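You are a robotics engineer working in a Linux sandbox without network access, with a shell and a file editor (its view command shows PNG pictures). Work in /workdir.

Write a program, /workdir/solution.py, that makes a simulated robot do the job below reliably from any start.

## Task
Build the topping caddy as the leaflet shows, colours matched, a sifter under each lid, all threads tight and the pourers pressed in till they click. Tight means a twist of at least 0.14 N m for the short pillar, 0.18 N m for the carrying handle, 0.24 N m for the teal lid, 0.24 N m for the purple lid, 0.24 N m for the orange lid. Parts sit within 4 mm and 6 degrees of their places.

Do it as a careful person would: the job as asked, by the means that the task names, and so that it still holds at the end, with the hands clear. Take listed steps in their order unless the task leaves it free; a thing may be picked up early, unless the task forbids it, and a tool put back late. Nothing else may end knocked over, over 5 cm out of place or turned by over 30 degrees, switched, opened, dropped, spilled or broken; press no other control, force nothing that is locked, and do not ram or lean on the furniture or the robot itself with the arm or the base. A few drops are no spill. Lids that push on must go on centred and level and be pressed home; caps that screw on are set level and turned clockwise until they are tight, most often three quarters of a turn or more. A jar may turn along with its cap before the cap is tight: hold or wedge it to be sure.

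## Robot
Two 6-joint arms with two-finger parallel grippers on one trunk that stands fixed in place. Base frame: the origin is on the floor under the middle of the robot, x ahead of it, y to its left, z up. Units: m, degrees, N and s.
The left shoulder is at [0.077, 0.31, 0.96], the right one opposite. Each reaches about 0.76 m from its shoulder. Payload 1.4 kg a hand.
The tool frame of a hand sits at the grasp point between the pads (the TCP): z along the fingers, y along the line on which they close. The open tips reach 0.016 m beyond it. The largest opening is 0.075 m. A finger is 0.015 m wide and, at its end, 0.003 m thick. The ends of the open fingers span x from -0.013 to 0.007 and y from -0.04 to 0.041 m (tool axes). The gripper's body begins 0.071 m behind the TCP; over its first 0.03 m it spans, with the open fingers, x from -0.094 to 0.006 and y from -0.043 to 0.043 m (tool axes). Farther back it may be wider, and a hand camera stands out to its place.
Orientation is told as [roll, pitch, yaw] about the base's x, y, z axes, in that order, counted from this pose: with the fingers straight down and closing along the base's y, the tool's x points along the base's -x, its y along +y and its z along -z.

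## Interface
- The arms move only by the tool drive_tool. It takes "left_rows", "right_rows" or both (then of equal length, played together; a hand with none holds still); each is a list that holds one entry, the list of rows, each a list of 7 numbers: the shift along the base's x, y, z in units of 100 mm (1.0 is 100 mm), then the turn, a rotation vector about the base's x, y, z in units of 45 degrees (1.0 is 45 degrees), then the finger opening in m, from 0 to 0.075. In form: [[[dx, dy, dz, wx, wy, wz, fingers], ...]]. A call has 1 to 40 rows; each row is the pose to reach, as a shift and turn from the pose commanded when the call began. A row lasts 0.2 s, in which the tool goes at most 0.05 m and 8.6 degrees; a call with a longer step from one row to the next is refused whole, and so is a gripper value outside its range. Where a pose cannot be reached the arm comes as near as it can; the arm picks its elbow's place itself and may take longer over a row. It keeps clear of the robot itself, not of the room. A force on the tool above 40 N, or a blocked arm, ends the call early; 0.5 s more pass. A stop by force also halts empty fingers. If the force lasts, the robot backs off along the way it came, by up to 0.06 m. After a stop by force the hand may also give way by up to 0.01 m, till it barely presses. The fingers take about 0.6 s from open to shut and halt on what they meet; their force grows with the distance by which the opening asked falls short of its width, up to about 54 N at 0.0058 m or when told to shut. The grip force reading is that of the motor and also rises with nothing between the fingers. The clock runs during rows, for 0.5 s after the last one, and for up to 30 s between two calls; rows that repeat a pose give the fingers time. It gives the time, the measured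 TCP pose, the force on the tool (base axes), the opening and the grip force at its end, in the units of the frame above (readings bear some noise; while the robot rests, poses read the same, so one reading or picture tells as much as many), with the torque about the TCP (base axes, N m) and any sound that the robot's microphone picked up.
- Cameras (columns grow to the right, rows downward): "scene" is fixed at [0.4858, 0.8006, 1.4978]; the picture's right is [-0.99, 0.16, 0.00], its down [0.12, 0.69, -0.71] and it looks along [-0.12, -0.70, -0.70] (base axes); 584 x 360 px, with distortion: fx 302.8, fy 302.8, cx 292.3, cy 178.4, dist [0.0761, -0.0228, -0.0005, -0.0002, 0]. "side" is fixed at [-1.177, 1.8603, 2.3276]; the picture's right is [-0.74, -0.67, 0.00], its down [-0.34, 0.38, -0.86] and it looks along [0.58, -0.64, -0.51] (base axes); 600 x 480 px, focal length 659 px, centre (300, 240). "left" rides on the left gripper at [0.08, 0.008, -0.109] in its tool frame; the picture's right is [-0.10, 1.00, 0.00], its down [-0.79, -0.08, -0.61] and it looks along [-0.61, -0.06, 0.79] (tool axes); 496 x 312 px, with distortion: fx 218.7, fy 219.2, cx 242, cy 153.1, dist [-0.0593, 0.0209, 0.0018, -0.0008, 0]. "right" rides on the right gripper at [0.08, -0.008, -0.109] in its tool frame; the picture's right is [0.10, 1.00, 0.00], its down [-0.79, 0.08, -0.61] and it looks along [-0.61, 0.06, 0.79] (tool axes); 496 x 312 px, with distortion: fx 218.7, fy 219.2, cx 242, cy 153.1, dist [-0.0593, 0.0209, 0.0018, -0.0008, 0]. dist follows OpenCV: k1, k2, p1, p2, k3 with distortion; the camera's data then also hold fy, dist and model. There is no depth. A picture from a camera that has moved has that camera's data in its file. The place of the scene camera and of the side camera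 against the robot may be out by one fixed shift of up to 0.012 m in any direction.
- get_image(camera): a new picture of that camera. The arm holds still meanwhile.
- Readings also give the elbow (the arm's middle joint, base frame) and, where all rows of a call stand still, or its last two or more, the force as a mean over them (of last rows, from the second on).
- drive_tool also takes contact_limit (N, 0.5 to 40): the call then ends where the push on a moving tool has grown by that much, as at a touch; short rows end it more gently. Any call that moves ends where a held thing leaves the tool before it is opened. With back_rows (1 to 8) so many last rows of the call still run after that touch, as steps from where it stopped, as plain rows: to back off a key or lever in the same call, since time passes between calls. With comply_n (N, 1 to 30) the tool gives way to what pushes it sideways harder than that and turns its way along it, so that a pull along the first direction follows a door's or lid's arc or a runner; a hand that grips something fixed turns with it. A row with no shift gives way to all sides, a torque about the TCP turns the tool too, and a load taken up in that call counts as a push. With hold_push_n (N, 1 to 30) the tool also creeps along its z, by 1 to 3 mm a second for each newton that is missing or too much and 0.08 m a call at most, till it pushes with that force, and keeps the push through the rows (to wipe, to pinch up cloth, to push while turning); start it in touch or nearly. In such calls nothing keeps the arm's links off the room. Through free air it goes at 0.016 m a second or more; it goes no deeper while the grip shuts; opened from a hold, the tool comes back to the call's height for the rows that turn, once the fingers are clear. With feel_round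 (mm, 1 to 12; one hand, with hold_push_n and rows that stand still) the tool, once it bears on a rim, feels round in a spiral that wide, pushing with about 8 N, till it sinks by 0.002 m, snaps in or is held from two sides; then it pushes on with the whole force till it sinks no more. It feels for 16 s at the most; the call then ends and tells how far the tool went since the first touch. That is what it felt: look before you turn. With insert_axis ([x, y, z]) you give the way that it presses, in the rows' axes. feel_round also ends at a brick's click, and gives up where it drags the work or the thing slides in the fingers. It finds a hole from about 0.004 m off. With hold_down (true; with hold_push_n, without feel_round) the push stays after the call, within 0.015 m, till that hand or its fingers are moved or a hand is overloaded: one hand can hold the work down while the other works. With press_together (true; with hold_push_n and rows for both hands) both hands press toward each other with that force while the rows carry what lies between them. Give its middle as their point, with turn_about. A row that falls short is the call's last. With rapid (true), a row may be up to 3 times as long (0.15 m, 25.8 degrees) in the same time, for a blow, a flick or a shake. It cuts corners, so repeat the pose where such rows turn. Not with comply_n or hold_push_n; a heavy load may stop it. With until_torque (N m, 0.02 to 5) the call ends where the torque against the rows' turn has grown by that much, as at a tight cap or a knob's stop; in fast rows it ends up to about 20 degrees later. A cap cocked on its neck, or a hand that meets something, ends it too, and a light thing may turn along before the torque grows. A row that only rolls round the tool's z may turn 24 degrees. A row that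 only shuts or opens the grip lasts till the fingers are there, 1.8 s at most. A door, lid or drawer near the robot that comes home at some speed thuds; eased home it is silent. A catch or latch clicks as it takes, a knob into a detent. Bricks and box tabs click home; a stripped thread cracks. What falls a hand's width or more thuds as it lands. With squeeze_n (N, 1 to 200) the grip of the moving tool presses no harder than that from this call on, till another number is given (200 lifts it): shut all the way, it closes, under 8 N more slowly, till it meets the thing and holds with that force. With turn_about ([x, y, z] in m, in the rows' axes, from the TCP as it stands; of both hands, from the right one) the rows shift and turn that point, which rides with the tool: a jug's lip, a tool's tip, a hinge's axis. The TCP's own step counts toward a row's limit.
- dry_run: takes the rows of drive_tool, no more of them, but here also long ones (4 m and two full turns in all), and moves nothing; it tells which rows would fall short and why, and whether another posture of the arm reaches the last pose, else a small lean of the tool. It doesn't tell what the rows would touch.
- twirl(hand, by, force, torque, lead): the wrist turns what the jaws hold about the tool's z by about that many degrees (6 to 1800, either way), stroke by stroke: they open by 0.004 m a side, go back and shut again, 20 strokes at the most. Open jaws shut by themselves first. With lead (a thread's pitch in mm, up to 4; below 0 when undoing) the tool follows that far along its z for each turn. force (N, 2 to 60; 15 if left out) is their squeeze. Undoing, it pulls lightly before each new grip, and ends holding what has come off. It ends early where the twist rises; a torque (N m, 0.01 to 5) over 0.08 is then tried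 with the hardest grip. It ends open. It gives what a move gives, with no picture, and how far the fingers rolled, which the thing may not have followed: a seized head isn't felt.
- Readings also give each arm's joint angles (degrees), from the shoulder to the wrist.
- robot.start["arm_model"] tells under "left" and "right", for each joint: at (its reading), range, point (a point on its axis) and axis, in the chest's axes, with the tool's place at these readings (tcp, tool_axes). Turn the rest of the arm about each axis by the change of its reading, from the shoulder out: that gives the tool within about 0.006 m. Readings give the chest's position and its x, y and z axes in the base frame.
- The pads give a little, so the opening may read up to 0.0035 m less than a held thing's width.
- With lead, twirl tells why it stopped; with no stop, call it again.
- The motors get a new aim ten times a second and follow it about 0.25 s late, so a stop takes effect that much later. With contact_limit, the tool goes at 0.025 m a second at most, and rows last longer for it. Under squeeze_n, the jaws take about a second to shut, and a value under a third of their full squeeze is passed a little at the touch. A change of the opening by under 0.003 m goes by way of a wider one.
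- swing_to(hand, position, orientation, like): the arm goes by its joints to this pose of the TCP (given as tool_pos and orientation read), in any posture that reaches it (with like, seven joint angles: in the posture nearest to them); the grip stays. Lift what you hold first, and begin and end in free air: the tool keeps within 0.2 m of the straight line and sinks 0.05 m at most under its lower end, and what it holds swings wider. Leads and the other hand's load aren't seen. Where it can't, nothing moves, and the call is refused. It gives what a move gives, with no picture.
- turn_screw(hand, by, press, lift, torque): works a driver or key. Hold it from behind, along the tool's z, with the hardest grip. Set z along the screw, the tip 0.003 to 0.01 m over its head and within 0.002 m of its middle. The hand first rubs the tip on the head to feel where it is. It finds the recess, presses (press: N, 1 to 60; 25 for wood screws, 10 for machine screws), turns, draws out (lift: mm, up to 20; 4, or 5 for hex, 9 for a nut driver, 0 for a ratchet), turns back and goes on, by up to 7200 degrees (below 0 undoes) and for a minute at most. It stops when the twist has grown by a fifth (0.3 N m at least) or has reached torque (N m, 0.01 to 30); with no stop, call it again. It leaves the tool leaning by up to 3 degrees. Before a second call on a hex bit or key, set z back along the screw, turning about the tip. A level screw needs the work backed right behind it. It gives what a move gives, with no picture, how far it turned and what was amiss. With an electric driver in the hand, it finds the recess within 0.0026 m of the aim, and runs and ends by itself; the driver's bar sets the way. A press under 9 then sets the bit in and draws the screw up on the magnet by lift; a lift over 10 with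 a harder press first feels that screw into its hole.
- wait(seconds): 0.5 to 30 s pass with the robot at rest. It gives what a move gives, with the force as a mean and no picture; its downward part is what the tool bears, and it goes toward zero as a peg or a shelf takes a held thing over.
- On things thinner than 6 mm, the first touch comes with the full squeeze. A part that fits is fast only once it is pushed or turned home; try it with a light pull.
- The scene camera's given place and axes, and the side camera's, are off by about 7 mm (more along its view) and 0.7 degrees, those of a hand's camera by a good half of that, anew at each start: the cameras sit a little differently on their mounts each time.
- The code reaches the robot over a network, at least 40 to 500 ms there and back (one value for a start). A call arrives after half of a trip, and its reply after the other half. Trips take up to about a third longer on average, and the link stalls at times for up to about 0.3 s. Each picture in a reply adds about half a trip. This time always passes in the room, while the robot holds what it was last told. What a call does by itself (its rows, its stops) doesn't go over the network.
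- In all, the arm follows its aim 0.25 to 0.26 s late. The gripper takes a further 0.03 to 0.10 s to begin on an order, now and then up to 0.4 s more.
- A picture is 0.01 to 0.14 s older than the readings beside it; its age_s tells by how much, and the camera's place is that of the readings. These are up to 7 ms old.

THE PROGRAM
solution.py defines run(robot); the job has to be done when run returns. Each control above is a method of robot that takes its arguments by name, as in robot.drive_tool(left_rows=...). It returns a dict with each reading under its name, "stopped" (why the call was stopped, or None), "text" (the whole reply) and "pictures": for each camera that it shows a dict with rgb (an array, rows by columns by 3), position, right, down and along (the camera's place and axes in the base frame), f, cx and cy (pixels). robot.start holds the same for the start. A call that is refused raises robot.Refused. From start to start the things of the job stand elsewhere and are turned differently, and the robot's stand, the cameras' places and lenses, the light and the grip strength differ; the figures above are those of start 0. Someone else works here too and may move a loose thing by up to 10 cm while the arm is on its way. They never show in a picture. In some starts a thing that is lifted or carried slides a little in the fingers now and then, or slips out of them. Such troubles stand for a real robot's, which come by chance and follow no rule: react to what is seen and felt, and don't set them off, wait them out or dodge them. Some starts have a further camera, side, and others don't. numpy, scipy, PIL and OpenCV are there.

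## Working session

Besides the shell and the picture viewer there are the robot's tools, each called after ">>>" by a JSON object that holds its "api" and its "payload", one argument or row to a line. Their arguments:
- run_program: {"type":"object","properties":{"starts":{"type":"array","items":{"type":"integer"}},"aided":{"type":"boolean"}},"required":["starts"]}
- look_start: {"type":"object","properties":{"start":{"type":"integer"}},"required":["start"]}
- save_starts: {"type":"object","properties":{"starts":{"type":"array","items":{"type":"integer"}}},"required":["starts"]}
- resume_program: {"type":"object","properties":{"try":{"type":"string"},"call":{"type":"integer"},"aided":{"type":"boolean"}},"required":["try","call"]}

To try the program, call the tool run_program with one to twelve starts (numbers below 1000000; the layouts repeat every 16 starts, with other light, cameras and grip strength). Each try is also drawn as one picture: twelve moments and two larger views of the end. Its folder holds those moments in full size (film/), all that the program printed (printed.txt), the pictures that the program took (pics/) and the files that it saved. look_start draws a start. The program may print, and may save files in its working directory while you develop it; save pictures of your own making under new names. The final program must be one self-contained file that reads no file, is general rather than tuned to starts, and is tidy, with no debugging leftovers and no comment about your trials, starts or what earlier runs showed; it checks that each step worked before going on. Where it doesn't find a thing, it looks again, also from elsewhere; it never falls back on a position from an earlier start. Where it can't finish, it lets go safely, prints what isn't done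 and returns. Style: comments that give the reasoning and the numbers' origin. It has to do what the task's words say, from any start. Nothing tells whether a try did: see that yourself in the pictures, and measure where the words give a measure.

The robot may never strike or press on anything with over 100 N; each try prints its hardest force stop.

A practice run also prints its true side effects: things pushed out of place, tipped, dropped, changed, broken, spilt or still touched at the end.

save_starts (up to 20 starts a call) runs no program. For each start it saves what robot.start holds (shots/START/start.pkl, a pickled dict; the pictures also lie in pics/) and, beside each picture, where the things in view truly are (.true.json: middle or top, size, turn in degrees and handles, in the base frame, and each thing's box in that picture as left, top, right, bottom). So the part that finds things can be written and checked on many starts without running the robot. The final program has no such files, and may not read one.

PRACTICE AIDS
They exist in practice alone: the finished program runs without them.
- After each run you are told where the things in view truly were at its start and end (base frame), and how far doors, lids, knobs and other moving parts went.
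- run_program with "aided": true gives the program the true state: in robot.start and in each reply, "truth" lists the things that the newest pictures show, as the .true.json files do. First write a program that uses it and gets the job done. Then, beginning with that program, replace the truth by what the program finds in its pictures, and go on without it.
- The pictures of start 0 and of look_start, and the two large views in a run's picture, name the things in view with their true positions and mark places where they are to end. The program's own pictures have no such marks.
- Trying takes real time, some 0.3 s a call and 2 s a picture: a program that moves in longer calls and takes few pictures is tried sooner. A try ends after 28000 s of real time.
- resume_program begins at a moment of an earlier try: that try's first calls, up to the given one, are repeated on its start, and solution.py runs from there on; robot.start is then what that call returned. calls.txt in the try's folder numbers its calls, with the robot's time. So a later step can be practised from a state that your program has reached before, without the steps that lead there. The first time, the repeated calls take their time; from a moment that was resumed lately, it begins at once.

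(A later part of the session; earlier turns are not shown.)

```bash
cd /workdir; sed -n 296,317p src/h_skills.py; cat src/f_bench.py
```

```text
        """Presses lightly while the hand spirals 3 mm out from T and back, so that a part on a rim finds its hole."""
        t = np.linspace(0, 1, 38)[1:, None]
        spiral = 3 * MM * np.minimum(t / 0.8, (1 - t) / 0.2) * (X * np.cos(8 * np.pi * t) + Y * np.sin(8 * np.pi * t))
        self.drive(arm, arm.solve([shifted(T, v) for v in spiral]), wrench=np.r_[-Z * TOUCH, 0, 0, 0])

    def lower(self, hold, part, seat):
        """Lets the part down to its seat. If it stays on a rim it is stirred there, then lifted a little and tried
        at points round about. True if it got all the way."""
        arm, aim, rim, pecks = hold.arm, seat, np.inf, []
        while (height := self.sink(hold, part, aim)) > seat.rest + seat.slack:
            if height < rim - 5 * MM:
                if rim < np.inf:        # it has got past an earlier rim, so it is on the seat's axis
                    self.belief.observe(part.relative_jacobian(seat.parent)[:2], (seat.world(height) - part.world())[:2, 3],
                                        [seat.play / 2] * 2)
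                self.belief.loosen(part.slot, spread(1.5, 1.5, 0, 0))
                aim, rim, pecks = seat, height, list(PECKS * seat.play)
                self.stir(arm, self.tool_for(hold, part, seat, rim - 1.5 * MM))
            elif pecks:
                last, aim = aim, seat._replace(at=seat.at + pecks.pop(0))
                hop = [self.tool_for(hold, part, s, rim + 3 * MM) for s in (last, last, aim, aim)]
                self.drive(arm, arm.solve(hop), wrench=np.zeros(6))
            else:


# --------------------------------------------------------------------- bench

RACK_FLOOR = TABLE + 6 * MM
RACK = Shape('rack', 140, 20, None, 0, [box((-136, 136), (-21, 21), (0, 20))], 180)
LEAFLET = Hull([(x, y, z) for y in (40, 600) for x, z in ((735, 740), (1000, 740), (885, 1040), (1000, 1040))], 100)
LOOSE = spread(25, 0.3, 0.2, 12)    # a standing part whose place is not known yet
TOPPLED = spread(25, 1.5, 3, 6)     # and one that lies on its side


class Bench:
    """What is known of the parts and the arms, kept up to date by looking."""

    def __init__(self, robot):
        self.robot, self.belief = robot, Belief()
        self.arms = self.left, self.right = [Arm(self.belief, side, robot.start) for side in ('left', 'right')]

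        def parts(kind, colours, shape, foot=TABLE):
            return {c: Part(self.belief, f'{c} {kind}', shape(c), foot) for c in colours}

        self.base, self.plate = Part(self.belief, 'base', BASE), Part(self.belief, 'plate', PLATE)
        self.pillar, self.handle = Part(self.belief, 'pillar', PILLAR), Part(self.belief, 'handle', HANDLE, RACK_FLOOR)
        self.cruets, self.pourers = parts('cruet', OILS, cruet_shape), parts('pourer', OILS, pourer_shape, RACK_FLOOR)
        self.shakers, self.lids = parts('shaker', SPICES, shaker_shape), parts('lid', SPICES, lid_shape)
        self.sifters = [Part(self.belief, f'sifter {i}', SIFTER) for i in (1, 2, 3)]
        self.rack = Part(self.belief, 'rack', RACK)
        self.seen = set()       # the parts that have been seen since something last happened to them
        self.trial = Frame(self.belief, None, pose(), np.zeros(6))
        # Large and clear things come first: once found, they cannot be mistaken for the others.
        self.parts = [self.base, self.plate, *self.cruets.values(), *self.shakers.values(), self.handle,
                      *self.lids.values(), *self.pourers.values(), *self.sifters, self.pillar]

    def other(self, arm):
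        return self.right if arm is self.left else self.left

    def things(self):
        return [p for p in self.parts + [self.rack] if p.bottom().known]

    def family(self, part):
        """A part and all that is built on it."""
        return [part] + [p for child in self.parts if child.parent is part for p in self.family(child)]

    def missing(self):
        return [p for p in self.parts if not p.known]

    def shows(self, part):
        return not self.seen.isdisjoint(self.family(part))

    def lose(self, part):
        """A part has got away. It will be sought, first of all below where it was."""
        part.put(None, upright(np.r_[part.middle()[:2], TABLE], yaw_of(part.world())), LOOSE)
        part.seat, part.known, part.fallen = None, False, True

    def unsettle(self, part):
        """Something has shifted unnoticed: this part, or one that it is built on."""
        if part.parent is None:
            self.belief.loosen(part.slot, spread(4, 0, 0, 2))
        elif part is self.plate and part.parent is self.base:
            self.belief.loosen(part.slot, spread(0, 0, 0, 2))
        elif not part.fast:
            self.belief.loosen(part.slot, spread(1.5, 1.5, 2, 5), part.local[:3, :3])
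        if isinstance(part.parent, Part):
            self.unsettle(part.parent)

    def covariance(self, frame, other):
        J = frame.relative_jacobian(other)
        return J @ self.belief.cov @ J.T

    def screens(self, arm):
        """All that may hide something from this arm's camera, by its owner."""
        def screen(solid, T, margin):
            return solid, inverse(T), apply(T, solid.centre), solid.size, margin

        screens = {p: [screen(p.shape, p.world(), 0.7 * MM)] for p in self.things()}
        for hand in self.arms:
            margin = (1.5 if hand is arm else 4) * MM
            screens[hand] = [screen(s, hand.world() @ T, margin) for s, T in hand_solids(hand.side, hand.width)
                             if hand is not arm or s not in CAMERA_HULLS]
        return screens

    def snap(self, arm):
        picture = self.robot.get_image(camera=arm.side)['pictures'][arm.side]
        arm.note_picture(picture)
        view = View(picture, arm.camera, arm.whites)
        view.screens = self.screens(arm)
        return view

    def lay_on(self, view, part, gloss):
        """Fits a part's outline to the picture, without believing it yet."""
        screens = [s for owner, group in view.screens.items() if owner is not part for s in group]
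        return view.fit(part.shape.edges, part.shape.size, part.world(), self.covariance(part, view.camera), screens, gloss)

    def believe(self, view, frame, fit):
        self.belief.correct(frame.relative_jacobian(view.camera), fit.before, fit.nudge, fit.after)
        view.screens = self.screens(view.camera.parent)

    def measure_mount(self, arm, view):
        """The fingers are a known shape at a known place, so they tell how the camera sits."""
        edges = finger_edges(arm.width)
        fit = view.fit(lambda eye: edges, 0.1, arm.world(), self.covariance(arm, arm.camera), [])
        if fit.share > 0.6:
            self.believe(view, arm, fit)

    def measure(self, view, part):
        """True if the part is where it was expected, False if it is not, None if the picture cannot tell."""
        # Until a second sighting has confirmed it, a part has to show its true colours.
        gloss, enough = (GLOSS, 0.66) if part.sightings > 1 else (0.0, part.shape.sure - 0.15)

        def agrees():
            return fit.share > enough and fit.tint > 0.15 and fit.surprise() < 5

        fit = self.lay_on(view, part, gloss)
        if part.parent in self.arms and 0 < fit.share < 0.9:
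            # The sides of a part that has slid down in the fingers still agree, so that has to be tried as well.
            unslid = self.belief.cov.copy()
            part.parent.allow_slip(10)
            if (slid := self.lay_on(view, part, gloss)).share > fit.share + 0.1:
                self.note('slid', part, fit, slid)  # DEV
                fit = slid
            else:
                self.belief.cov = unslid
        if fit.share > max(enough, 0.75) and fit.matched > 30 and fit.surprise() >= 5:      # too clear to be chance
            self.note('unsettle', part, fit)  # DEV
            self.unsettle(part)
            fit = self.lay_on(view, part, gloss)
        if agrees() and length(fit.nudge[3:5]) > 1.5 * DEG:
            # The filter is linear: after a large step it must start again from where it has got to.
            self.believe(view, part, Fit(fit.nudge, fit.before, fit.before))
            fit = self.lay_on(view, part, gloss)
        self.note('measure', view, part, fit)  # DEV
        if fit.shown < 15:
            return None
        if agrees():
            self.believe(view, part, fit)
            return True
        return None if enough - 0.1 < fit.share < enough and fit.surprise() < 5 else False

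    def floors(self, part):
        """The heights at which a part may stand, each with a test of the places that have room for it there."""
        def gaps(P, things):
            return np.min([np.ones(len(P))] + [p.gaps(P) for p in things if p is not part], 0)

        def free(P, but=None):
            return ((P[:, 0] > 0.27) & (P[:, 0] < 0.81) & (np.abs(P[:, 1]) < 0.65) & (LEAFLET.distance(P) > 20 * MM)
                    & (gaps(P, [p for p in self.things() if p.parent is None and p is not but]) > min(part.shape.radius, 0.08) - 8 * MM))

        if part.foot == RACK_FLOOR:
            yield RACK_FLOOR, lambda P: free(P, self.rack) & ((gaps(P, [self.rack]) < 5 * MM) | (not self.rack.known))
        if part.foot == TABLE or self.rack.known:
            yield TABLE, free
        if part.sightings and part.bottom() is not self.base and self.base.known:     # it may have fallen on the caddy
            deck = self.plate if self.plate.seat else self.base
            yield (deck.world()[2, 3] + deck.shape.anchor,
                   lambda P: (gaps(P, [deck]) <= 0) & (gaps(P, set(self.family(self.base)) - {self.base, deck}) > part.shape.radius / 2))

    def find(self, view, part):
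        """Searches the whole picture for a part that is somewhere on the bench."""
        shape, best = part.shape, None
        screens = [s for owner, group in view.screens.items() if owner is not part for s in group]
        stances = (False, True) if part.fallen and shape.height > 3 * shape.radius else (False,)
        for lying, (floor, free) in product(stances, self.floors(part)):
            prior = TOPPLED if lying else LOOSE
            for guess in view.guesses(shape, lying, floor, free, screens):
                # The guess is a place in the picture, so it is the camera's height and tilt that are in doubt.
                self.trial.put(None, guess, prior)
                cov = self.covariance(self.trial, view.camera)
                ray = unit(apply(guess, Z * shape.anchor) - view.camera.world()[:3, 3])
                H = np.c_[np.eye(3) - np.outer(ray, ray), np.zeros((3, 3))]
                cov -= cov @ H.T @ np.linalg.solve(H @ cov @ H.T + (0.002 + shape.radius / 25) ** 2 * np.eye(3), H @ cov)
                for turn in (-20 * DEG, 0, 20 * DEG) if shape is PILLAR and not lying else (0,):
                    T = turned(guess, guess[:3, 3], Z * turn)
                    fit = view.fit(shape.edges, shape.size, T, cov, screens)
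                    whole = len(view.outline(shape.edges, T, [])[0])
                    self.note('guess', view, part, fit, T)  # DEV
                    if (fit.share > shape.sure and fit.matched > max(20, 0 if shape is SIFTER else 0.4 * whole)
                            and (not best or fit.share > best[0].share)):
                        best = fit, T, prior
        if best:
            part.put(None, *best[1:])
            part.sightings, part.misses = 1, 0
            self.believe_found(view, part, best[0])
        return bool(best)

    def place_rack(self):
        """The rack is fixed, and runs under the four parts that stand in it."""
        racked = [self.handle, *self.pourers.values()]
        if not self.rack.known and all(p.known and p.sightings > 1 for p in racked):
            P = np.array([p.world()[:3, 3] for p in racked])
            run = np.linalg.svd(P - P.mean(0))[2][0]
            self.rack.put(None, upright(np.r_[P.mean(0)[:2], TABLE], np.arctan2(run[1], run[0])), np.zeros(6))
            self.rack.known = True

    def believe_found(self, view, part, fit):
        """The fit began from a narrower guess than the filter's: only what the picture added counts."""
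        added = np.linalg.inv(fit.after) - np.linalg.inv(fit.before)
        before = self.covariance(part, view.camera) + view.bias(part.world(), part.shape.size)
        after = np.linalg.inv(np.linalg.inv(before) + added)
        part.known = True
        self.believe(view, part, Fit(after @ np.linalg.solve(fit.after, fit.nudge), before, after))

    def lookalikes(self, part):
        """The larger parts of which a piece could be taken for this one."""
        larger = [self.base] + [jars[c] for jars, tops in ((self.cruets, self.pourers), (self.shakers, self.lids))
                                for c in tops if tops[c] is part]
        return [p for p in larger if p is not part]

    def look(self, arm, chief=()):
        """Takes a picture and brings all in it up to date. Gives what `measure` told of each part.
        The `chief` parts come last, when the others have told where the camera is."""
        view = self.snap(arm)
        if not arm.held and np.trace(self.covariance(arm, arm.camera)[:3, :3]) > (0.3 * MM) ** 2:
            self.measure_mount(arm, view)
        seen = {}
        for part in sorted((p for p in self.parts if p.bottom().known), key=lambda p: p in chief):
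            if part in chief or view.pixels(part.middle())[1] and length(part.middle() - view.camera.world()[:3, 3]) < 0.5:
                seen[part] = self.measure(view, part)
        for part, verdict in seen.items():
            verdict = any(seen.get(p) for p in self.family(part)) or verdict
            if verdict is not None:
                part.sightings, part.misses = part.sightings + verdict, 0 if verdict else part.misses + 1
            if part.parent is None and part.misses > min(part.sightings - 1, 2):
                part.known = False      # it was moved, or something else was taken for it
        for part in self.missing():
            if all(p.known for p in self.lookalikes(part)) and self.find(view, part):
                seen[part] = True
        self.seen.update(part for part in seen if seen[part])
        self.place_rack()
        self.note('look', view, seen)  # DEV
        return seen

    def note(self, *what):  # DEV
        pass  # DEV
```

```bash
cd /workdir; cat src/g_motion.py; cat src/c_belief.py
```

```text
# -------------------------------------------------------------------- motion

MARGIN = 18 * MM            # kept on free moves: the arm trails its rows and cuts their corners
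ROW = 0.2                   # seconds that a row lasts
SLIDE = 30 * MM             # a jar can slide about this far in the fingers and still hang by its neck
FAR = 40 * MM               # clearances beyond this are not worked out
SWEEP = np.array([0.5, 0.45, 0.4, 0.25, 0.2, 0.14])     # m that the hand moves per radian of each joint
LINKS = [(1, 2, 0.040), (2, 3, 0.038), (3, 4, 0.042)]   # from joint, to joint, half thickness
# A way may pass these points, counted (outward, to the left, up) from its start, its middle and its end.
DETOURS = np.array([*product((0, -0.04, -0.09, -0.16), (0,), (0, 0.03, 0.06, 0.1, 0.15, 0.21, 0.28)),
                    *product((0, -0.06), (-0.035, 0.035), (0.01, 0.05))])[1:]
SHELF = box((-150, 150), (-500, 500), (700, 915), 100)     # the arms stand on it


class Trouble(Exception):
    """A step did not go as it should."""


class NoWay(Trouble):
    """An arm cannot get there."""


def ease(n):
    """n fractions up to 1 that start and end gently."""
    t = np.arange(1, n + 1) / n
    return (t + t * t * (3 - 2 * t)) / 2


def between(A, B, fractions):
    d = difference(B, A)
    return np.array([nudged(A, d * t) for t in fractions])


class Mover(Bench):
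    """Moves the arms by their true poses, round all that is known to be in the way."""

    snaps = 0       # how many the microphone has picked up

    def call(self, control, **arguments):
        try:
            reply = getattr(self.robot, control)(**arguments)
        except self.robot.Refused as refusal:
            raise Trouble(f'the robot refused a move: {refusal}') from None
        for arm in self.arms:
            arm.read(reply)
        self.snaps += any(line.startswith('heard') and 'snap' in line for line in reply['text'].split('\n'))
        return reply

    def clearance(self, arm, q, width=None, ignore=(), support=None):
        """For postures q (n, 6), the least distance of arm, hand and load from all else.
        The fingertips may come close to `support`, on which the part that they are to hold stands."""
        T, joints = arm.chain(np.asarray(q))
        groups = [apply(place, solid.skin) for solid, place in hand_solids(arm.side, arm.aim if width is None else width)]
        tips = (0, len(FINGER_HULLS)) if support else ()
        things = [p for p in self.things() if p not in ignore]
        groups += [apply(inverse(arm.world()) @ p.world(), p.shape.skin) for p in things if p.carrier() is arm]
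        things = [p for p in things if p.carrier() is not arm]
        obstacles = [(p.shape, p.world()) for p in things]
        other = self.other(arm)
        if other not in ignore:
            obstacles += [(solid, other.world() @ place) for solid, place in hand_solids(other.side, other.width)]
        obstacles += [(SHELF, pose())] + [(LEAFLET, pose())] * (LEAFLET not in ignore)
        # As long as a part is not found, it may stand anywhere.
        floor = max([TABLE] + [p.world()[2, 3] + p.shape.height if p.parent else p.foot + p.shape.height
                               for p in self.parts if not p.bottom().known])
        least = np.full(len(T), FAR)
        centres = np.array([apply(place, solid.centre) for solid, place in obstacles])
        sizes = np.array([solid.size for solid, _ in obstacles])
        for k, P in enumerate(groups):
            if k not in tips:
                least = np.minimum(least, (T[:, 2, :3] @ P.T).min(1) + T[:, 2, 3] - floor)
            middle = P.mean(0)
            reach = np.linalg.norm(P - middle, axis=1).max()
            near = np.linalg.norm((T[:, :3, :3] @ middle + T[:, :3, 3])[:, None] - centres, axis=2) - sizes - reach < FAR
            if k in tips and support in things:
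                near[:, things.index(support)] = False
            for j in np.flatnonzero(near.any(0)):
                solid, place = obstacles[j]
                i = np.flatnonzero(near[:, j])
                M = inverse(place) @ T[i]
                i, M = (a[solid.distance(M[:, :3, :3] @ middle + M[:, :3, 3]) - reach < least[i]] for a in (i, M))
                if len(i):
                    Q = P @ M[:, :3, :3].transpose(0, 2, 1) + M[:, None, :3, 3]
                    least[i] = np.minimum(least[i], solid.distance(Q.reshape(-1, 3)).reshape(len(i), -1).min(1))
        balls, radii = link_balls(joints)
        for solid, place in obstacles[:-2]:
            gap = solid.distance(apply(inverse(place), balls.reshape(-1, 3))).reshape(len(T), -1) - radii
            least = np.minimum(least, gap.min(1))
        if other not in ignore:
            theirs = link_balls(other.chain(other.posture())[1])[0]
            mine = np.concatenate([balls, (T @ [-0.044, 0, -0.09, 1])[:, None, :3]], 1)
            least = np.minimum(least, np.linalg.norm(mine[:, :, None] - theirs, axis=3).min((1, 2)) - 0.11)
        return least

    def route(self, arm, goal, ignore, margin):
        """Postures to pass on the way to `goal`: the shortest safe way over some DETOURS."""
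        ends = np.array([arm.posture(), goal])
        spare = np.minimum(self.clearance(arm, ends, ignore=ignore), margin)
        slack = np.clip(spare / 4, 1.5 * MM, 4 * MM)
        stops = [shifted(T, rot(Z * arm.bearing(T[:3, 3])) @ way) for T in arm.chain(np.vstack([ends, ends.mean(0)]))[0] for way in DETOURS]
        q = arm.solve(stops)
        q = q[arm.room(q) > 2 * DEG]
        q = np.vstack([ends, q[self.clearance(arm, q, ignore=ignore) > min(spare - slack)]])
        cost = np.linalg.norm((q[:, None] - q) * SWEEP, axis=2)
        cost = cost + 0.02 * (cost > 0)
        checked = set()
        for _ in range(250):
            distance, before = dijkstra(cost, indices=1, return_predecessors=True)
            if np.isinf(distance[0]):
                break
            way = [0]
            while way[-1] != 1:
                way.append(before[way[-1]])
            for a, b in zip(way, way[1:]):
                if (a, b) not in checked:
                    n = int(cost[a, b] / 0.012) + 2
                    along = q[a] + np.linspace(0, 1, n)[:, None] * (q[b] - q[a])
                    # Near its ends a way may be as tight as they are.
                    gone = np.linalg.norm((along[:, None] - ends) * SWEEP, axis=2)
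                    need = np.minimum(margin, (spare - slack + 0.06 * gone).min(1))
                    tight = self.clearance(arm, along, ignore=ignore) < need
                    if tight.any():
                        cost[a, b] = cost[b, a] = 0
                        for node, bad in ((a, tight[0]), (b, tight[-1])):
                            if bad:
                                cost[node], cost[:, node] = 0, 0
                        break
                    checked.add((a, b))
            else:
                return list(q[way])
        return []

    def drive(self, arm, postures, widths=None, wrench=None, **options):
        """Sends true postures as rows. Without a `wrench` to exert the hand is in free air, and its sag is learned."""
        reply = self.send(arm, arm.commands(np.asarray(postures), np.zeros(6) if wrench is None else wrench), widths, **options)
        if wrench is None and not reply['stopped']:
            # A move ends half a millimetre off at random, so only part of a small miss is put down to sag.
            miss = arm.strain()
            arm.sag = arm.sag + miss - 0.5 * np.clip(miss, -0.25 * DEG, 0.25 * DEG)
        return reply

    def glide(self, arm, T, speed=0.06, **options):
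        """A straight move to the tool pose T, at about `speed` (m/s)."""
        d = difference(T, arm.world())
        n = int(max(length(d[:3]), 0.12 * length(d[3:])) / (speed * ROW)) + 1
        return self.drive(arm, arm.solve(between(arm.world(), T, np.r_[ease(n), 1])), **options)

    def settle(self, arm, T, tolerance=1.2 * MM):
        """Brings the tool to T in free air. Friction leaves each move a little short, so it takes a few."""
        for _ in range(3):
            d = difference(T, arm.world())
            self.note('settle', arm, d)  # DEV
            if length(d[:3]) < tolerance and length(d[3:]) < tolerance / 0.1:
                break
            self.glide(arm, T)

    def send(self, arm, commands, widths=None, **options):
        """Sends commanded poses as rows; a step too long for one row is split."""
        rows, last = [], arm.command
        for T, width in zip(commands, np.broadcast_to(arm.aim if widths is None else widths, len(commands))):
            d = difference(T, last)
            n = int(max(length(d[:3]) / 0.048, length(d[3:]) / (8.4 * DEG))) + 1
            rows += [(S, width) for S in between(last, T, np.arange(1, n + 1) / n)]
            last = T
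        while rows:
            steps = np.array([difference(T, arm.command) for T, _ in rows[:40]])
            # Far round, the rotation vectors of two rows may differ by more than a row may turn.
            n = 1 + int(np.cumprod(np.linalg.norm(np.diff(steps[:, 3:], axis=0), axis=1) < 8.55 * DEG).sum())
            (poses, widths), rows = zip(*rows[:n]), rows[n:]
            numbers = np.c_[steps[:n] / np.repeat([0.1, 45 * DEG], 3), widths]
            reply = self.call('drive_tool', **{arm.side + '_rows': [numbers.round(6).tolist()]}, **options)
            arm.command, arm.aim = poses[-1], widths[-1]
            self.note('drive', arm, reply)  # DEV
            if reply['stopped']:
                arm.command, arm.sense = arm.reading, np.zeros(6)
                break
            if 'approached as far as the arm can' in reply['text']:      # the robot kept clear of itself
                arm.command = arm.commands(arm.posture()[None], np.zeros(6))[0]
                raise NoWay(f'the {arm.side} arm fell short of its aim')
            arm.note_way(poses)
        self.check_grips()
        return reply

    def check_grips(self):
        """Fingers that have closed in have lost their part, or it has slid in them."""
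        for arm in self.arms:
            part = arm.held
            if part and arm.width < 2 * MM:
                arm.held, arm.load = None, 0.0
                self.lose(part)
                raise Trouble(f'the {part.name} slipped out of the fingers')
            if part and arm.width < arm.pinch:
                self.mistrust(arm)

    def mistrust(self, arm):
        """The held part is not in the hand as it was. To be safe it is taken to hang much lower."""
        arm.held.put(arm, shifted(arm.in_hand, -SLIDE * arm.world()[2, :3]), spread(1, 1, 1, 1))
        arm.allow_slip(15)
        arm.pinch, arm.slid = 0.0, True
        raise Trouble(f'the {arm.held.name} has slid in the fingers')

    def travel(self, arm, T, width=None, ignore=(), shoo=True):
        """A free move to the tool pose T. With `shoo`, an idle other arm that bars the way is parked."""
        goal = arm.solve(T)
        if arm.room(goal) < 0:
            raise NoWay(f'out of the {arm.side} arm\'s reach')
        if width is not None:
            arm.aim = width
        way = self.route(arm, goal, ignore, MARGIN)
        if not way and shoo and not self.other(arm).held:
            self.park(self.other(arm), shoo=False)
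            way = self.route(arm, goal, ignore, MARGIN)
        pace = 1 if way else 0.5        # a narrow way is taken slowly
        way = way or self.route(arm, goal, ignore, MARGIN / 2)
        if not way:
            raise NoWay(f'no safe way for the {arm.side} arm')
        postures = []
        for a, b in zip(way, way[1:]):
            d = difference(*arm.chain(np.array([a, b]))[0])
            n = int(max(length(d[:3]) / 0.028, length(d[3:]) / (6 * DEG)) / pace) + 2
            postures += list(a + ease(n)[:, None] * (b - a))
        reply = self.drive(arm, postures + postures[-1:])
        if reply['stopped']:
            raise Trouble(f'the {arm.side} arm was stopped on its way: {reply["stopped"]}')

    def vantage(self, arm, point, far=0.28, heading=0.0, elevation=55 * DEG, ignore=(), radius=0.0):
        """A safe pose with a clear view of a point and of `radius` to each side of it, as near as may be to the
        wishes. Headings count from the arm's own."""
        options, costs = [], []
        for d, turn, lean, angle in product((0.16, 0.2, 0.24, 0.28, 0.33, 0.39), np.arange(-90, 91, 15) * DEG,
                                            np.arange(-10, 61, 10) * DEG, (13 * DEG, 20 * DEG)):
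            # The camera sees past the fingers from 2 to 30 degrees ahead of the tool's z.
            T = hand_pose(point, arm.bearing(point) + turn, lean)
            options.append(shifted(T, -T[:3, :3] @ (arm.mount[:3, 3] + d * np.array([-np.sin(angle), 0, np.cos(angle)]))))
            costs.append(((d - far) / 0.05) ** 2 + (wrap(turn - heading, np.pi) / 0.35) ** 2 + ((np.pi / 2 - lean - angle - elevation) / 0.2) ** 2
                         + (angle < 15 * DEG))
        options = np.array(options)[np.argsort(costs)]
        q = arm.solve(options)
        options, q = (a[arm.room(q) > 4 * DEG] for a in (options, q))
        screens = [s for owner, group in self.screens(arm).items() if owner is not arm and owner not in ignore for s in group]
        for i in range(0, len(q), 20):
            for T, gap in zip(options[i:i + 20], self.clearance(arm, q[i:i + 20])):
                points = point + np.outer([-radius, 0, radius], T[:3, 1])
                if gap > MARGIN + 5 * MM and not hidden(screens, (T @ arm.mount)[:3, 3], points).any():
                    return T
        raise NoWay(f'the {arm.side} camera cannot get a view')

    def look_at(self, arm, point, *wishes, **more):
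        self.travel(arm, self.vantage(arm, np.asarray(point), *wishes, **more))
        return self.look(arm)

    def park(self, arm, shoo=True):
        """Draws a hand back to its own side, above the bench's edge."""
        T = hand_pose([0.29, 0.40 * arm.sign, 0.97], 0.3 * arm.sign, 10 * DEG)
        if length(T[:3, 3] - arm.world()[:3, 3]) > 0.02:
            self.travel(arm, T, shoo=shoo)


def link_balls(joints):
    """An arm's links as rows of balls: their centres (..., n, 3) and radii."""
    t = np.linspace(0, 1, 6)[:, None]
    return (np.concatenate([joints[..., a, None, :] * (1 - t) + joints[..., b, None, :] * t for a, b, _ in LINKS], -2),
            np.repeat([radius for _, _, radius in LINKS], len(t)))

# -------------------------------------------------------------------- belief
# One Kalman filter holds the errors of both arms, of the cameras' mounts and of every part's
# pose. A picture only tells where a part is relative to a camera; the filter shares that out.

class Belief:
    def __init__(self):
        self.cov = np.zeros((0, 0))
        self.owners = []

    def add(self, owner, sigma):
        n, m = len(self.cov), len(sigma)
        self.cov = np.pad(self.cov, (0, m))
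        self.cov[n:, n:] = np.diag(np.square(sigma))
        self.owners.append(owner)
        return slice(n, n + m)

    def replace(self, slot, J, sigma):
        """The states in `slot` become J times the old state, plus fresh noise."""
        rows = J @ self.cov
        self.cov[slot, :], self.cov[:, slot] = rows, rows.T
        self.cov[slot, slot] = rows @ J.T + np.diag(np.square(sigma))

    def loosen(self, slot, sigma, axes=np.eye(3)):
        self.cov[slot, slot] += both(axes) @ np.diag(np.square(sigma)) @ both(axes).T

    def correct(self, J, before, found, after):
        """J times the state had covariance `before`; it was `found`, with covariance `after`."""
        gain = np.linalg.solve(before, J @ self.cov).T
        self.cov -= gain @ (before - after) @ gain.T
        self.cov = (self.cov + self.cov.T) / 2
        step = gain @ found
        for owner in self.owners:
            owner.correct(step[owner.slot])

    def observe(self, J, found, sigma):
        """J times the state was measured as `found`, with independent errors `sigma`."""
        before = J @ self.cov @ J.T + 1e-14 * np.eye(len(J))
        gain = before @ np.linalg.inv(before + np.diag(np.square(sigma)))
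        self.correct(J, before, gain @ found, before - gain @ before)


class Body:
    """Something with a pose in the room (`world`) that depends on the filter's state (`jacobian`)."""

    def relative_jacobian(self, other):
        if other is None:
            return self.jacobian()
        return self.jacobian() - lever(self.world()[:3, 3] - other.world()[:3, 3]) @ other.jacobian()


class Frame(Body):
    """An uncertain pose, relative to a parent frame or (parent None) to the room."""

    def __init__(self, belief, parent, local, sigma):
        self.belief, self.parent, self.local = belief, parent, local
        self.slot = belief.add(self, sigma)

    def correct(self, step):
        self.local = nudged(self.local, step)

    def world(self):
        return self.parent.world() @ self.local if self.parent else self.local

    def jacobian(self):
        """How the pose in the room is nudged by each of the filter's states."""
        if self.parent:
            R = self.parent.world()[:3, :3]
            J = lever(R @ self.local[:3, 3]) @ self.parent.jacobian()
        else:
            R, J = np.eye(3), np.zeros((6, len(self.belief.cov)))
        J[:, self.slot] += both(R)
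        return J

    def hand_over(self, parent, sigma):
        """From now on it rides with `parent`; the change may have disturbed it by `sigma`."""
        T = parent.world() if parent else np.eye(4)
        J = both(T[:3, :3].T) @ self.relative_jacobian(parent)
        self.parent, self.local = parent, inverse(T) @ self.world()
        self.belief.replace(self.slot, J, sigma)

    def put(self, parent, local, sigma):
        """Forgets what was known and takes it to be at `local`."""
        self.parent, self.local = parent, local
        self.belief.replace(self.slot, np.zeros((6, len(self.belief.cov))), sigma)


class Part(Frame):
    def __init__(self, belief, name, shape, foot=TABLE):
        super().__init__(belief, None, pose(), np.zeros(6))
        self.name, self.shape = name, shape
        self.foot = foot        # the height at which it is laid out
        self.seat = None        # once it is built in
        self.fast = False       # once it is screwed or pressed home
        self.known = False
        self.fallen = False     # then it may be lying on its side
        self.sightings = self.misses = 0
        self.tried = []         # the holds that have been used on it in this step

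    def middle(self):
        return apply(self.world(), Z * self.shape.height / 2)

    def gaps(self, P):
        """How far points in the room are from it, as seen from above."""
        T = self.world()
        if tilt_of(T) > LYING:
            return self.shape.distance(apply(inverse(T), P * [1, 1, 0] + Z * T[2, 3]))
        return self.shape.footprint(apply(inverse(T), P))

    def bottom(self):
        """The lowest of the parts that this one is built on, or itself."""
        return self.parent.bottom() if isinstance(self.parent, Part) else self

    def carrier(self):
        return self.bottom().parent
```

```bash
cd /workdir; cat src/b_shapes.py; cat src/a_math.py
```

```text
# -------------------------------------------------------------------- shapes
# A solid answers two questions in its own frame: how far points are from it, and whether it
# lies between an eye and those points. It also lists the edges that an eye sees of it, each
# as (points, tangents, outward directions, material on the inner side).

EDGE_STEP = 2.0 * MM    # about 3 pixels at grasping distance, so that samples are independent


def circle(centre, radius):
    a = np.linspace(0, 2 * np.pi, max(8, int(2 * np.pi * radius / EDGE_STEP)), endpoint=False)
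    out = np.stack([np.cos(a), np.sin(a), 0 * a], 1)
    return centre + radius * out, np.stack([-out[:, 1], out[:, 0], 0 * a], 1), out


def line(a, b, outward, step=EDGE_STEP):
    n = max(1, round(length(b - a) / step))
    t = (np.arange(n)[:, None] + 0.5) / n
    return a + t * (b - a), np.tile(unit(b - a), (n, 1)), np.tile(outward, (n, 1))


class Lathe:
    """A solid of revolution: (radius, height, material up to the next point) in mm, bottom to top."""

    def __init__(self, *profile):
        self.rz = np.array([p[:2] for p in profile], float) * MM
        self.material = [p[2] if len(p) > 2 else None for p in profile]
        step = unit(np.diff(self.rz, axis=0))
        self.normal = np.stack([step[:, 1], -step[:, 0]], 1)
        rising = step[:, 1] > 0.01
        self.r0, self.z0 = self.rz[:-1][rising].T
        self.r1, self.z1 = self.rz[1:][rising].T

    def distance(self, P):
        r, z = np.hypot(P[:, :1], P[:, 1:2]), P[:, 2:]
        slope = (self.r1 - self.r0) / (self.z1 - self.z0)
        side = (r - self.r0 - slope * (np.clip(z, self.z0, self.z1) - self.z0)) / np.hypot(1, slope)
        end = np.maximum(self.z0 - z, z - self.z1)
        return np.where((side > 0) & (end > 0), np.hypot(side, end), np.maximum(side, end)).min(1)

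    def hides(self, eye, P, grow):
        d = P - eye
        dz = np.where(np.abs(d[:, 2:]) < 1e-6, 1e-6, d[:, 2:])
        ta, tb = (self.z0 - grow - eye[2]) / dz, (self.z1 + grow - eye[2]) / dz
        lo, hi = np.maximum(np.minimum(ta, tb), 0), np.minimum(np.maximum(ta, tb), 1)
        slope = (self.r1 - self.r0) / (self.z1 - self.z0)
        r, dr = self.r0 + grow + slope * (eye[2] - self.z0), slope * dz
        # Along a ray, (distance from the axis)^2 - (the cone's radius)^2 is a parabola.
        a = (d[:, :2] ** 2).sum(1, keepdims=True) - dr ** 2
        b = d[:, :2] @ eye[:2, None] - r * dr
        c = eye[:2] @ eye[:2] - r ** 2
        least = np.min([a * t * t + 2 * b * t + c for t in (lo, hi, np.clip(-b / (a + 1e-12), lo, hi))], 0)
        return ((lo < hi) & (least < 0) & (self.z1 - self.z0 > -2 * grow)).any(1)

    def edges(self, eye):
        far, bearing = np.hypot(eye[0], eye[1]), np.arctan2(eye[1], eye[0])
        for i, (nr, nz) in enumerate(self.normal):
            (r, z), (r1, z1), material = self.rz[i], self.rz[i + 1], self.material[i]
            grazing = (nr * r - nz * (eye[2] - z)) / (nr * far + 1e-12)
            if material and nr > 0 and abs(grazing) < 1:
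                for a in bearing + np.arccos(grazing) * np.array([-1, 1]):
                    out = np.array([np.cos(a), np.sin(a), 0])
                    yield *line(r * out + z * Z, r1 * out + z1 * Z, nr * out + nz * Z), material
            mr, mz = self.normal[i - 1]
            if i and material and self.material[i - 1] and mr * nz - mz * nr > 0:
                P, T, out = circle(z * Z, r)
                below, above = mr * out + mz * Z, nr * out + nz * Z
                keep = (((eye - P) * below).sum(1) > 0) != (((eye - P) * above).sum(1) > 0)
                yield P[keep], T[keep], (below + above)[keep], material


class Prism:
    """An upright convex prism (corners counter-clockwise, mm), perhaps with round holes."""

    def __init__(self, corners, z0, z1, material, holes=(), bore=0.0, floor=None):
        self.corners = np.c_[np.array(corners) * MM, np.zeros(len(corners))]
        self.next = np.roll(self.corners, -1, 0)
        self.normal = np.cross(unit(self.next - self.corners), Z)
        self.offset = (self.normal * self.corners).sum(1)
        self.z0, self.z1, self.material = z0 * MM, z1 * MM, material
        self.holes, self.bore = np.array(holes).reshape(-1, 2), bore * MM
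        self.floor = -1.0 if floor is None else floor * MM

    def outside(self, P):
        """Distance from the prism's outline, seen from above."""
        d = (P @ self.normal.T - self.offset).max(1)
        if self.bore:
            inside = self.bore - np.linalg.norm(P[:, None, :2] - self.holes, axis=2).min(1)
            d = np.maximum(d, np.minimum(inside, P[:, 2] - self.floor))
        return d

    def distance(self, P):
        return np.maximum(self.outside(P), np.maximum(self.z0 - P[:, 2], P[:, 2] - self.z1))

    def hides(self, eye, P, grow):
        hidden = np.zeros(len(P), bool)
        for z in np.linspace(self.z0 - grow, self.z1 + grow, 4):
            t = (z - eye[2]) / (P[:, 2] - eye[2] + 1e-9)
            hidden |= (t > 0) & (t < 1) & (self.outside(eye + t[:, None] * (P - eye)) < grow)
        return hidden

    def edges(self, eye):
        front = self.normal @ eye > self.offset
        step = EDGE_STEP * (2 if self.bore else 1)
        for i, (a, b, n) in enumerate(zip(self.corners, self.next, self.normal)):
            if front[i] != front[i - 1]:
                yield *line(a + self.z0 * Z, a + self.z1 * Z, n + self.normal[i - 1]), self.material
            for z, up in ((self.z0, -1), (self.z1, 1)):
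                # A block with blind pockets stands on the bench; shadow blurs its lower edges.
                if front[i] != (up * (eye[2] - z) > 0) and (up > 0 or self.floor < 0):
                    yield *line(a + z * Z, b + z * Z, n + up * Z, step), self.material
        for hole in self.holes:
            for z, up in ((self.z0, -1), (self.z1, 1)):
                P, T, out = circle(np.r_[hole, z], self.bore)
                if self.floor < 0:
                    keep = (((P - eye) * out).sum(1) > 0) != (up * (eye[2] - z) > 0)
                    yield P[keep], T[keep], (up * Z - out)[keep], self.material
                elif up > 0:        # a pocket's wall is darker than the top, so the whole rim shows
                    yield P, T, -out, 'rim'


class Mark:
    """A flat round patch of colour (mm) that faces up."""

    def __init__(self, centre, radius, material):
        self.ring, self.material = circle(np.array(centre) * MM, radius * MM), material

    def distance(self, P):
        return np.ones(len(P))

    def hides(self, eye, P, grow):
        return np.zeros(len(P), bool)

    def edges(self, eye):
        up = eye - self.ring[0][0]
        if up[2] > 0.25 * length(up):       # at a flatter angle it melts into its surroundings
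            yield *self.ring, self.material


class Dots(Mark):
    """Small dark holes in a flat top (mm). Each is sampled at its middle, across four directions."""

    def __init__(self, centres):
        a = np.tile(np.arange(4) * 45 * DEG, len(centres))[:, None]
        # The long tangents keep these samples from being thinned out.
        self.ring = np.repeat(centres, 4, 0) * MM, 20 * (np.cos(a) * Y - np.sin(a) * X), np.cos(a) * X + np.sin(a) * Y + 9 * Z
        self.material = 'hole'


def skin(solid, low, high, step, seeds=np.zeros((0, 3))):
    """Points on a solid's surface, about `step` apart, for collision checks."""
    fine = step / 4
    grid = np.stack(np.meshgrid(*[np.linspace(a, b, int((b - a) / fine) + 2) for a, b in zip(low, high)]), -1).reshape(-1, 3)
    depth = solid.distance(grid)
    on = (depth < 1e-4) & (depth > -fine)
    # Of the points in each cell, the one farthest from the middle is kept: it marks an edge if there is one.
    points = grid[on][np.argsort(-np.linalg.norm((grid[on] - (low + high) / 2) / (high - low), axis=1))]
    return np.vstack([seeds, points[np.unique(np.round(points / step), axis=0, return_index=True)[1]]])


class Hull:
    """The convex hull of some points (mm)."""

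    def __init__(self, corners, step=12):
        self.corners = np.array(corners, float) * MM
        hull = ConvexHull(self.corners)
        planes = np.unique(hull.equations.round(7), axis=0)
        self.normal, self.offset = planes[:, :3], -planes[:, 3]
        self.centre = self.corners.mean(0)
        self.size = np.linalg.norm(self.corners - self.centre, axis=1).max()
        self.skin = skin(self, self.corners.min(0), self.corners.max(0), step * MM, self.corners)

    def distance(self, P):
        return (P @ self.normal.T - self.offset).max(1)

    def hides(self, eye, P, grow):
        room, rate = self.offset + grow - self.normal @ eye, (P - eye) @ self.normal.T
        t = room / np.where(np.abs(rate) < 1e-9, 1e-9, rate)
        return np.where(rate < 0, t, 0).max(1).clip(0) < np.where(rate >= 0, t, 1).min(1).clip(None, 1)


def box(xs, ys, zs, step=14):
    return Hull([(x, y, z) for x in xs for y in ys for z in zs], step)


# The share of an outline that has to agree for a part to count as found. Plain outlines agree more easily.
SURE = {'lid': 0.85, 'sifter': 0.88, 'pillar': 0.72}


class Shape:
    """A part's solids. Its main material shows at the height `anchor`. One that is not round may have probes:
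    (point, material, whether that material shows there)."""

    def __init__(self, kind, radius, height, material, anchor, solids, symmetry=None, probes=()):
        self.kind, self.material, self.solids, self.probes = kind, material, solids, probes
        self.radius, self.height, self.anchor = radius * MM, height * MM, anchor * MM
        self.sure = SURE.get(kind, 0.7)
        self.symmetry = symmetry and symmetry * DEG     # None: the same all round
        self.centre, self.size = Z * self.height / 2, np.hypot(self.radius, self.height / 2)
        reach = self.radius * (X + Y)
        self.skin = skin(self, -reach, reach + Z * self.height, np.clip(self.radius / 3, 6 * MM, 16 * MM))

    def distance(self, P):
        return np.min([s.distance(P) for s in self.solids], 0)

    def footprint(self, P):
        """How far points are from the shape as seen from above, holes left out."""
        if self.symmetry and self.radius > 0.05:
            return np.linalg.norm(np.maximum(np.abs(P[:, :2]) - np.abs(self.skin[:, :2]).max(0), 0), axis=1)
        return np.hypot(P[:, 0], P[:, 1]) - self.radius

    def hides(self, eye, P, grow):
        return np.any([s.hides(eye, P, grow) for s in self.solids], 0)

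    def edges(self, eye):
        P, T, out, material = join([e for s in self.solids for e in s.edges(eye)])
        keep = ~self.hides(eye, P + 0.5 * MM * unit(out), -0.3 * MM)
        return P[keep], T[keep], out[keep], material[keep]


def join(edges):
    return (*(np.vstack([e[i] for e in edges]) for i in range(3)),
            np.concatenate([np.full(len(e[0]), MATERIALS.index(e[3])) for e in edges]))


# Sizes in mm, measured by fitting these models to close-up pictures of the parts.
OILS, SPICES = ('yellow', 'red', 'green'), ('orange', 'purple', 'teal')
MATERIALS = (*OILS, *SPICES, 'wood', 'rim', 'black', 'steel', 'hole', 'dull')
# The base's x runs along the two rows and its y from the shakers' row to the cruets' row.
POCKETS = {'green': (-78, 52), 'red': (0, 52), 'yellow': (78, 52),
           'teal': (-78, -52), 'purple': (0, -52), 'orange': (78, -52)}
BOARD = np.array([(116, 88), (-116, 88), (-116, -88), (116, -88)])
HOLES = np.array(list(POCKETS.values())) * MM
BASE_TOP, POCKET_FLOOR, STUD_TOP = 23, 11, 34

BASE = Shape('base', 146, STUD_TOP, 'wood', BASE_TOP, [
    Prism(BOARD * 0.998, 0, BASE_TOP, 'wood', HOLES, 24.9, POCKET_FLOOR),
    Lathe((3, BASE_TOP), (3, STUD_TOP)),
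    *[Mark((*xy, 11.4), 17.9, colour) for colour, xy in POCKETS.items()]], 360,
    [(np.r_[xy, 11.4] * MM, colour, 1) for colour, xy in POCKETS.items()]
    + [(np.array([x, y, BASE_TOP]) * MM, 'wood', 1) for x in (-39, 39) for y in (-60, 60)])
PLATE = Shape('plate', 146, 22, 'black', 4, [
    Prism(BOARD, 0, 4, 'black', HOLES, 25.5),
    Lathe((15, 4), (15, 22))], 180,
    [(np.r_[hole, 0], 'black', 0) for hole in HOLES]
    + [(np.array([x, y, 4]) * MM, 'black', 1) for x, y in ((-39, 60), (39, 60), (-39, -60), (39, -60), (-100, 0), (100, 0))])
# A hand that heads along the pillar's x closes on it to 22 mm and holds it firmly; in between, to 25 mm.
PILLAR = Shape('pillar', 13, 57, 'steel', 18, [
    Prism([(12.8 * np.cos(a), 12.8 * np.sin(a)) for a in np.arange(30, 360, 60) * DEG], 0, 26, 'steel'),
    Lathe((2.9, 26, 'steel'), (2.9, 56, 'steel'), (2, 57, 'steel'), (0, 57))], 60)
HANDLE = Shape('handle', 16, 134, 'wood', 118, [
    Lathe((0, 0, 'steel'), (12, 0, 'steel'), (12, 14), (10.3, 14, 'wood'), (8.7, 95, 'wood'), (15.7, 108.5, 'wood'), (15.7, 126, 'wood'),
          (7.6, 133.4, 'wood'), (0, 133.4))])
SIFTER_DOTS = np.array([(0, 0, 18)] + [(9.5 * np.cos(a * DEG), 9.5 * np.sin(a * DEG), 18) for a in (0, 60, 120, 180, 300)])
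SIFTER = Shape('sifter', 21, 18, 'hole', 18, [
    Lathe((0, 0, 'dull'), (17.5, 0, 'dull'), (17.5, 8, 'steel'), (21, 8, 'steel'), (21, 16.7, 'steel'), (20, 18, 'steel'), (0, 18)),
    Dots(SIFTER_DOTS)], 360, [(dot * MM, 'hole', 1) for dot in SIFTER_DOTS])


def cruet_shape(c):     # the label, from 55 to 80 mm, has no contrast against the bench
    return Shape('cruet', 23.5, 135, c, 110, [
        Lathe((0, 0, c), (21.4, 0, c), (22.4, 1, c), (22.8, 55), (23, 80, c), (23, 93, c), (19.5, 102, c),
              (11.6, 114.5, c), (11.6, 133.5, c), (11, 134.3, c), (0, 134.3))])


def pourer_shape(c):
    return Shape('pourer', 13, 60, c, 17, [
        Lathe((0, 0, 'dull'), (8, 0, 'dull'), (8, 14, c), (12.6, 14, c), (12.6, 27, c), (7, 27), (4.5, 33, 'steel'), (2.7, 59),
              (0, 59))])


def shaker_shape(c):
    return Shape('shaker', 23.5, 88, c, 84, [
        Lathe((0, 0, c), (21.6, 0, c), (22.6, 1, c), (22.8, 42), (23, 66, c), (23, 76, c), (21.7, 77.5, c),
              (21.6, 86.5, c), (21, 87.4, c), (0, 87.4))])


def closed_shaker_shape(c):
    return Shape('closed shaker', 26, 102, c, 92, [
        Lathe((0, 0, c), (21.6, 0, c), (22.6, 1, c), (22.8, 42), (23, 66, c), (23, 80, c), (25.7, 80, c), (25.9, 101, c),
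              (25.4, 102, c), (0, 102))])


def lid_shape(c):
    return Shape('lid', 26, 22, c, 12, [Lathe((0, 0, c), (25.7, 0, c), (25.9, 21, c), (25.4, 22, c), (0, 22))])


# The gripper in its tool frame, measured in pictures taken by the other hand. A finger is told
# by its sections (z, x from, x to, y from, y to), with y counted outward from its pad.
FINGER = [(16, -6, 7, 0, 2.5), (-6, -24, 7.5, 0.5, 9), (-33, -46, 8, 2, 19), (-50, -93, 8, 3, 29), (-66, -93, 8, 3, 29)]
FINGER_HULLS = [Hull([(x, y, z) for z, x0, x1, y0, y1 in pair for x in (x0, x1) for y in (y0, y1)], step)
                for *pair, step in zip(FINGER, FINGER[1:], (6, 9, 12, 14))]
PALM_HULLS = [box((-94, 6), (-50, 50), (-86, -58)), box((-94, -14), (-30, 30), (-190, -86))]
CAMERA_HULLS = [box((66, 104), (-22, 22), (-136, -98)), box((0, 70), (-10, 10), (-130, -114))]     # and its stalk
# A finger's outline as its own camera sees it: up the slanted edge, round the tip, down the back.
FINGER_OUTLINE = np.array([(-41.2, 1.7, -25.5), (-7.8, -0.3, 10.6), (2.85, -0.05, 15.75), (7.5, 1.85, 16.8),
                           (6.9, 7.6, -12.1), (7.2, 14.7, -29.8)]) * MM
FINGER_OUTWARD = np.array([(-1, -1, 0), (0, -1, 1), (1, 0, 1), (1, 1, 0), (1, 1, 0.0)])


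def finger_edges(width):
    corners = FINGER_OUTLINE + Y * width / 2
    return join([(*line(a * mirror, b * mirror, out * mirror), 'black') for mirror in (1, X - Y + Z)
                 for a, b, out in zip(corners, corners[1:], FINGER_OUTWARD)])


def hand_solids(side, width):
    """The gripper as (solid, its pose in the tool frame)."""
    fingers = [pose(Y * s * width / 2, np.diag([1.0, s, 1])) for s in (1, -1)]
    return ([(hull, T) for T in fingers for hull in FINGER_HULLS] + [(hull, pose()) for hull in PALM_HULLS]
            + [(hull, pose(Y * (0.008 if side == 'left' else -0.008))) for hull in CAMERA_HULLS])
"""Builds the topping caddy with two soft arms and their hand cameras."""
from collections import Counter, namedtuple
from contextlib import suppress
from itertools import product

import cv2
import numpy as np
from scipy.sparse.csgraph import dijkstra
from scipy.spatial import ConvexHull

MM = 0.001
DEG = np.pi / 180
TABLE = 0.74                                # height of the bench top
LEANING, LYING = 8 * DEG, 45 * DEG          # tilts from which a part counts as such
X, Y, Z = np.eye(3)
FINGERS_DOWN = np.diag([-1.0, 1.0, -1.0])   # tool axes at orientation [0, 0, 0]


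# ------------------------------------------------------------------ geometry

def length(v):
    return float(np.linalg.norm(v))


def unit(v):
    return v / (np.linalg.norm(v, axis=-1, keepdims=True) + 1e-12)


def skew(v):
    return np.array([[0, -v[2], v[1]], [v[2], 0, -v[0]], [-v[1], v[0], 0]])


def rot(v):
    """Rotation matrix of a rotation vector."""
    return cv2.Rodrigues(np.array(v, float))[0]


def rotvec(R):
    v = np.array([R[2, 1] - R[1, 2], R[0, 2] - R[2, 0], R[1, 0] - R[0, 1]]) / 2
    sine, cosine = length(v), (np.trace(R) - 1) / 2
    if sine < 1e-6:
        return v if cosine > 0 else cv2.Rodrigues(np.array(R))[0].ravel()
    return v * np.arctan2(sine, cosine) / sine


def squared_up(axes):
    """The rotation matrix nearest to three rounded axes."""
    u, _, vt = np.linalg.svd(np.array(axes, float).T)
    return u @ vt


def pose(p=(0, 0, 0), R=np.eye(3)):
    T = np.eye(4)
    T[:3, :3], T[:3, 3] = R, p
    return T


def inverse(T):
    return pose(-T[:3, :3].T @ T[:3, 3], T[:3, :3].T)


def apply(T, points):
    return points @ T[:3, :3].T + T[:3, 3]


def nudged(T, d):
    """T shifted by d[:3] and turned about its own origin by d[3:], in its parent's axes."""
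    return pose(T[:3, 3] + d[:3], rot(d[3:6]) @ T[:3, :3])


def shifted(T, v):
    return pose(T[:3, 3] + v, T[:3, :3])


def turned(T, point, w):
    """T turned by the rotation vector w about a point."""
    R = rot(w)
    return pose(point + R @ (T[:3, 3] - point), R @ T[:3, :3])


def difference(A, B):
    """The nudge that takes B to A."""
    return np.concatenate([A[:3, 3] - B[:3, 3], rotvec(A[:3, :3] @ B[:3, :3].T)])


def lever(arm):
    """Carries a nudge over to a point that lies `arm` away on the same body."""
    M = np.eye(6)
    M[:3, 3:] = -skew(arm)
    return M


def both(R):
    return np.kron(np.eye(2), R)


def yaw_of(T):
    return np.arctan2(T[1, 0], T[0, 0])


def tilt_of(T):
    return np.arccos(np.clip(T[2, 2], -1, 1))


def wrap(angle, period=2 * np.pi):
    return (angle + period / 2) % period - period / 2


def upright(p, yaw=0.0):
    return pose(p, rot(Z * yaw))


def on_its_side(yaw):
    """The axes of a part that lies with its top toward `yaw`."""
    return rot(Z * yaw) @ rot(Y * np.pi / 2)


def tipped(T):
    """T without its turn about its own axis. A tilt under LEANING is left out too."""
    return pose(T[:3, 3], rot(unit(np.cross(Z, T[:3, 2])) * tilt_of(T) * (tilt_of(T) > LEANING)))


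def hand_pose(p, heading, lean):
    """Tool pose with a level closing line, the fingers leaning from straight down toward `heading`."""
    return pose(p, rot(Z * heading) @ rot(-Y * lean) @ FINGERS_DOWN)


def heading_of(T):
    return np.arctan2(-T[0, 1], T[1, 1])


def spread(across, along, tilt, spin):
    """Standard deviations of a pose, from mm and degrees, with z as its axis."""
    return np.array([across * MM, across * MM, along * MM, tilt * DEG, tilt * DEG, spin * DEG])
```

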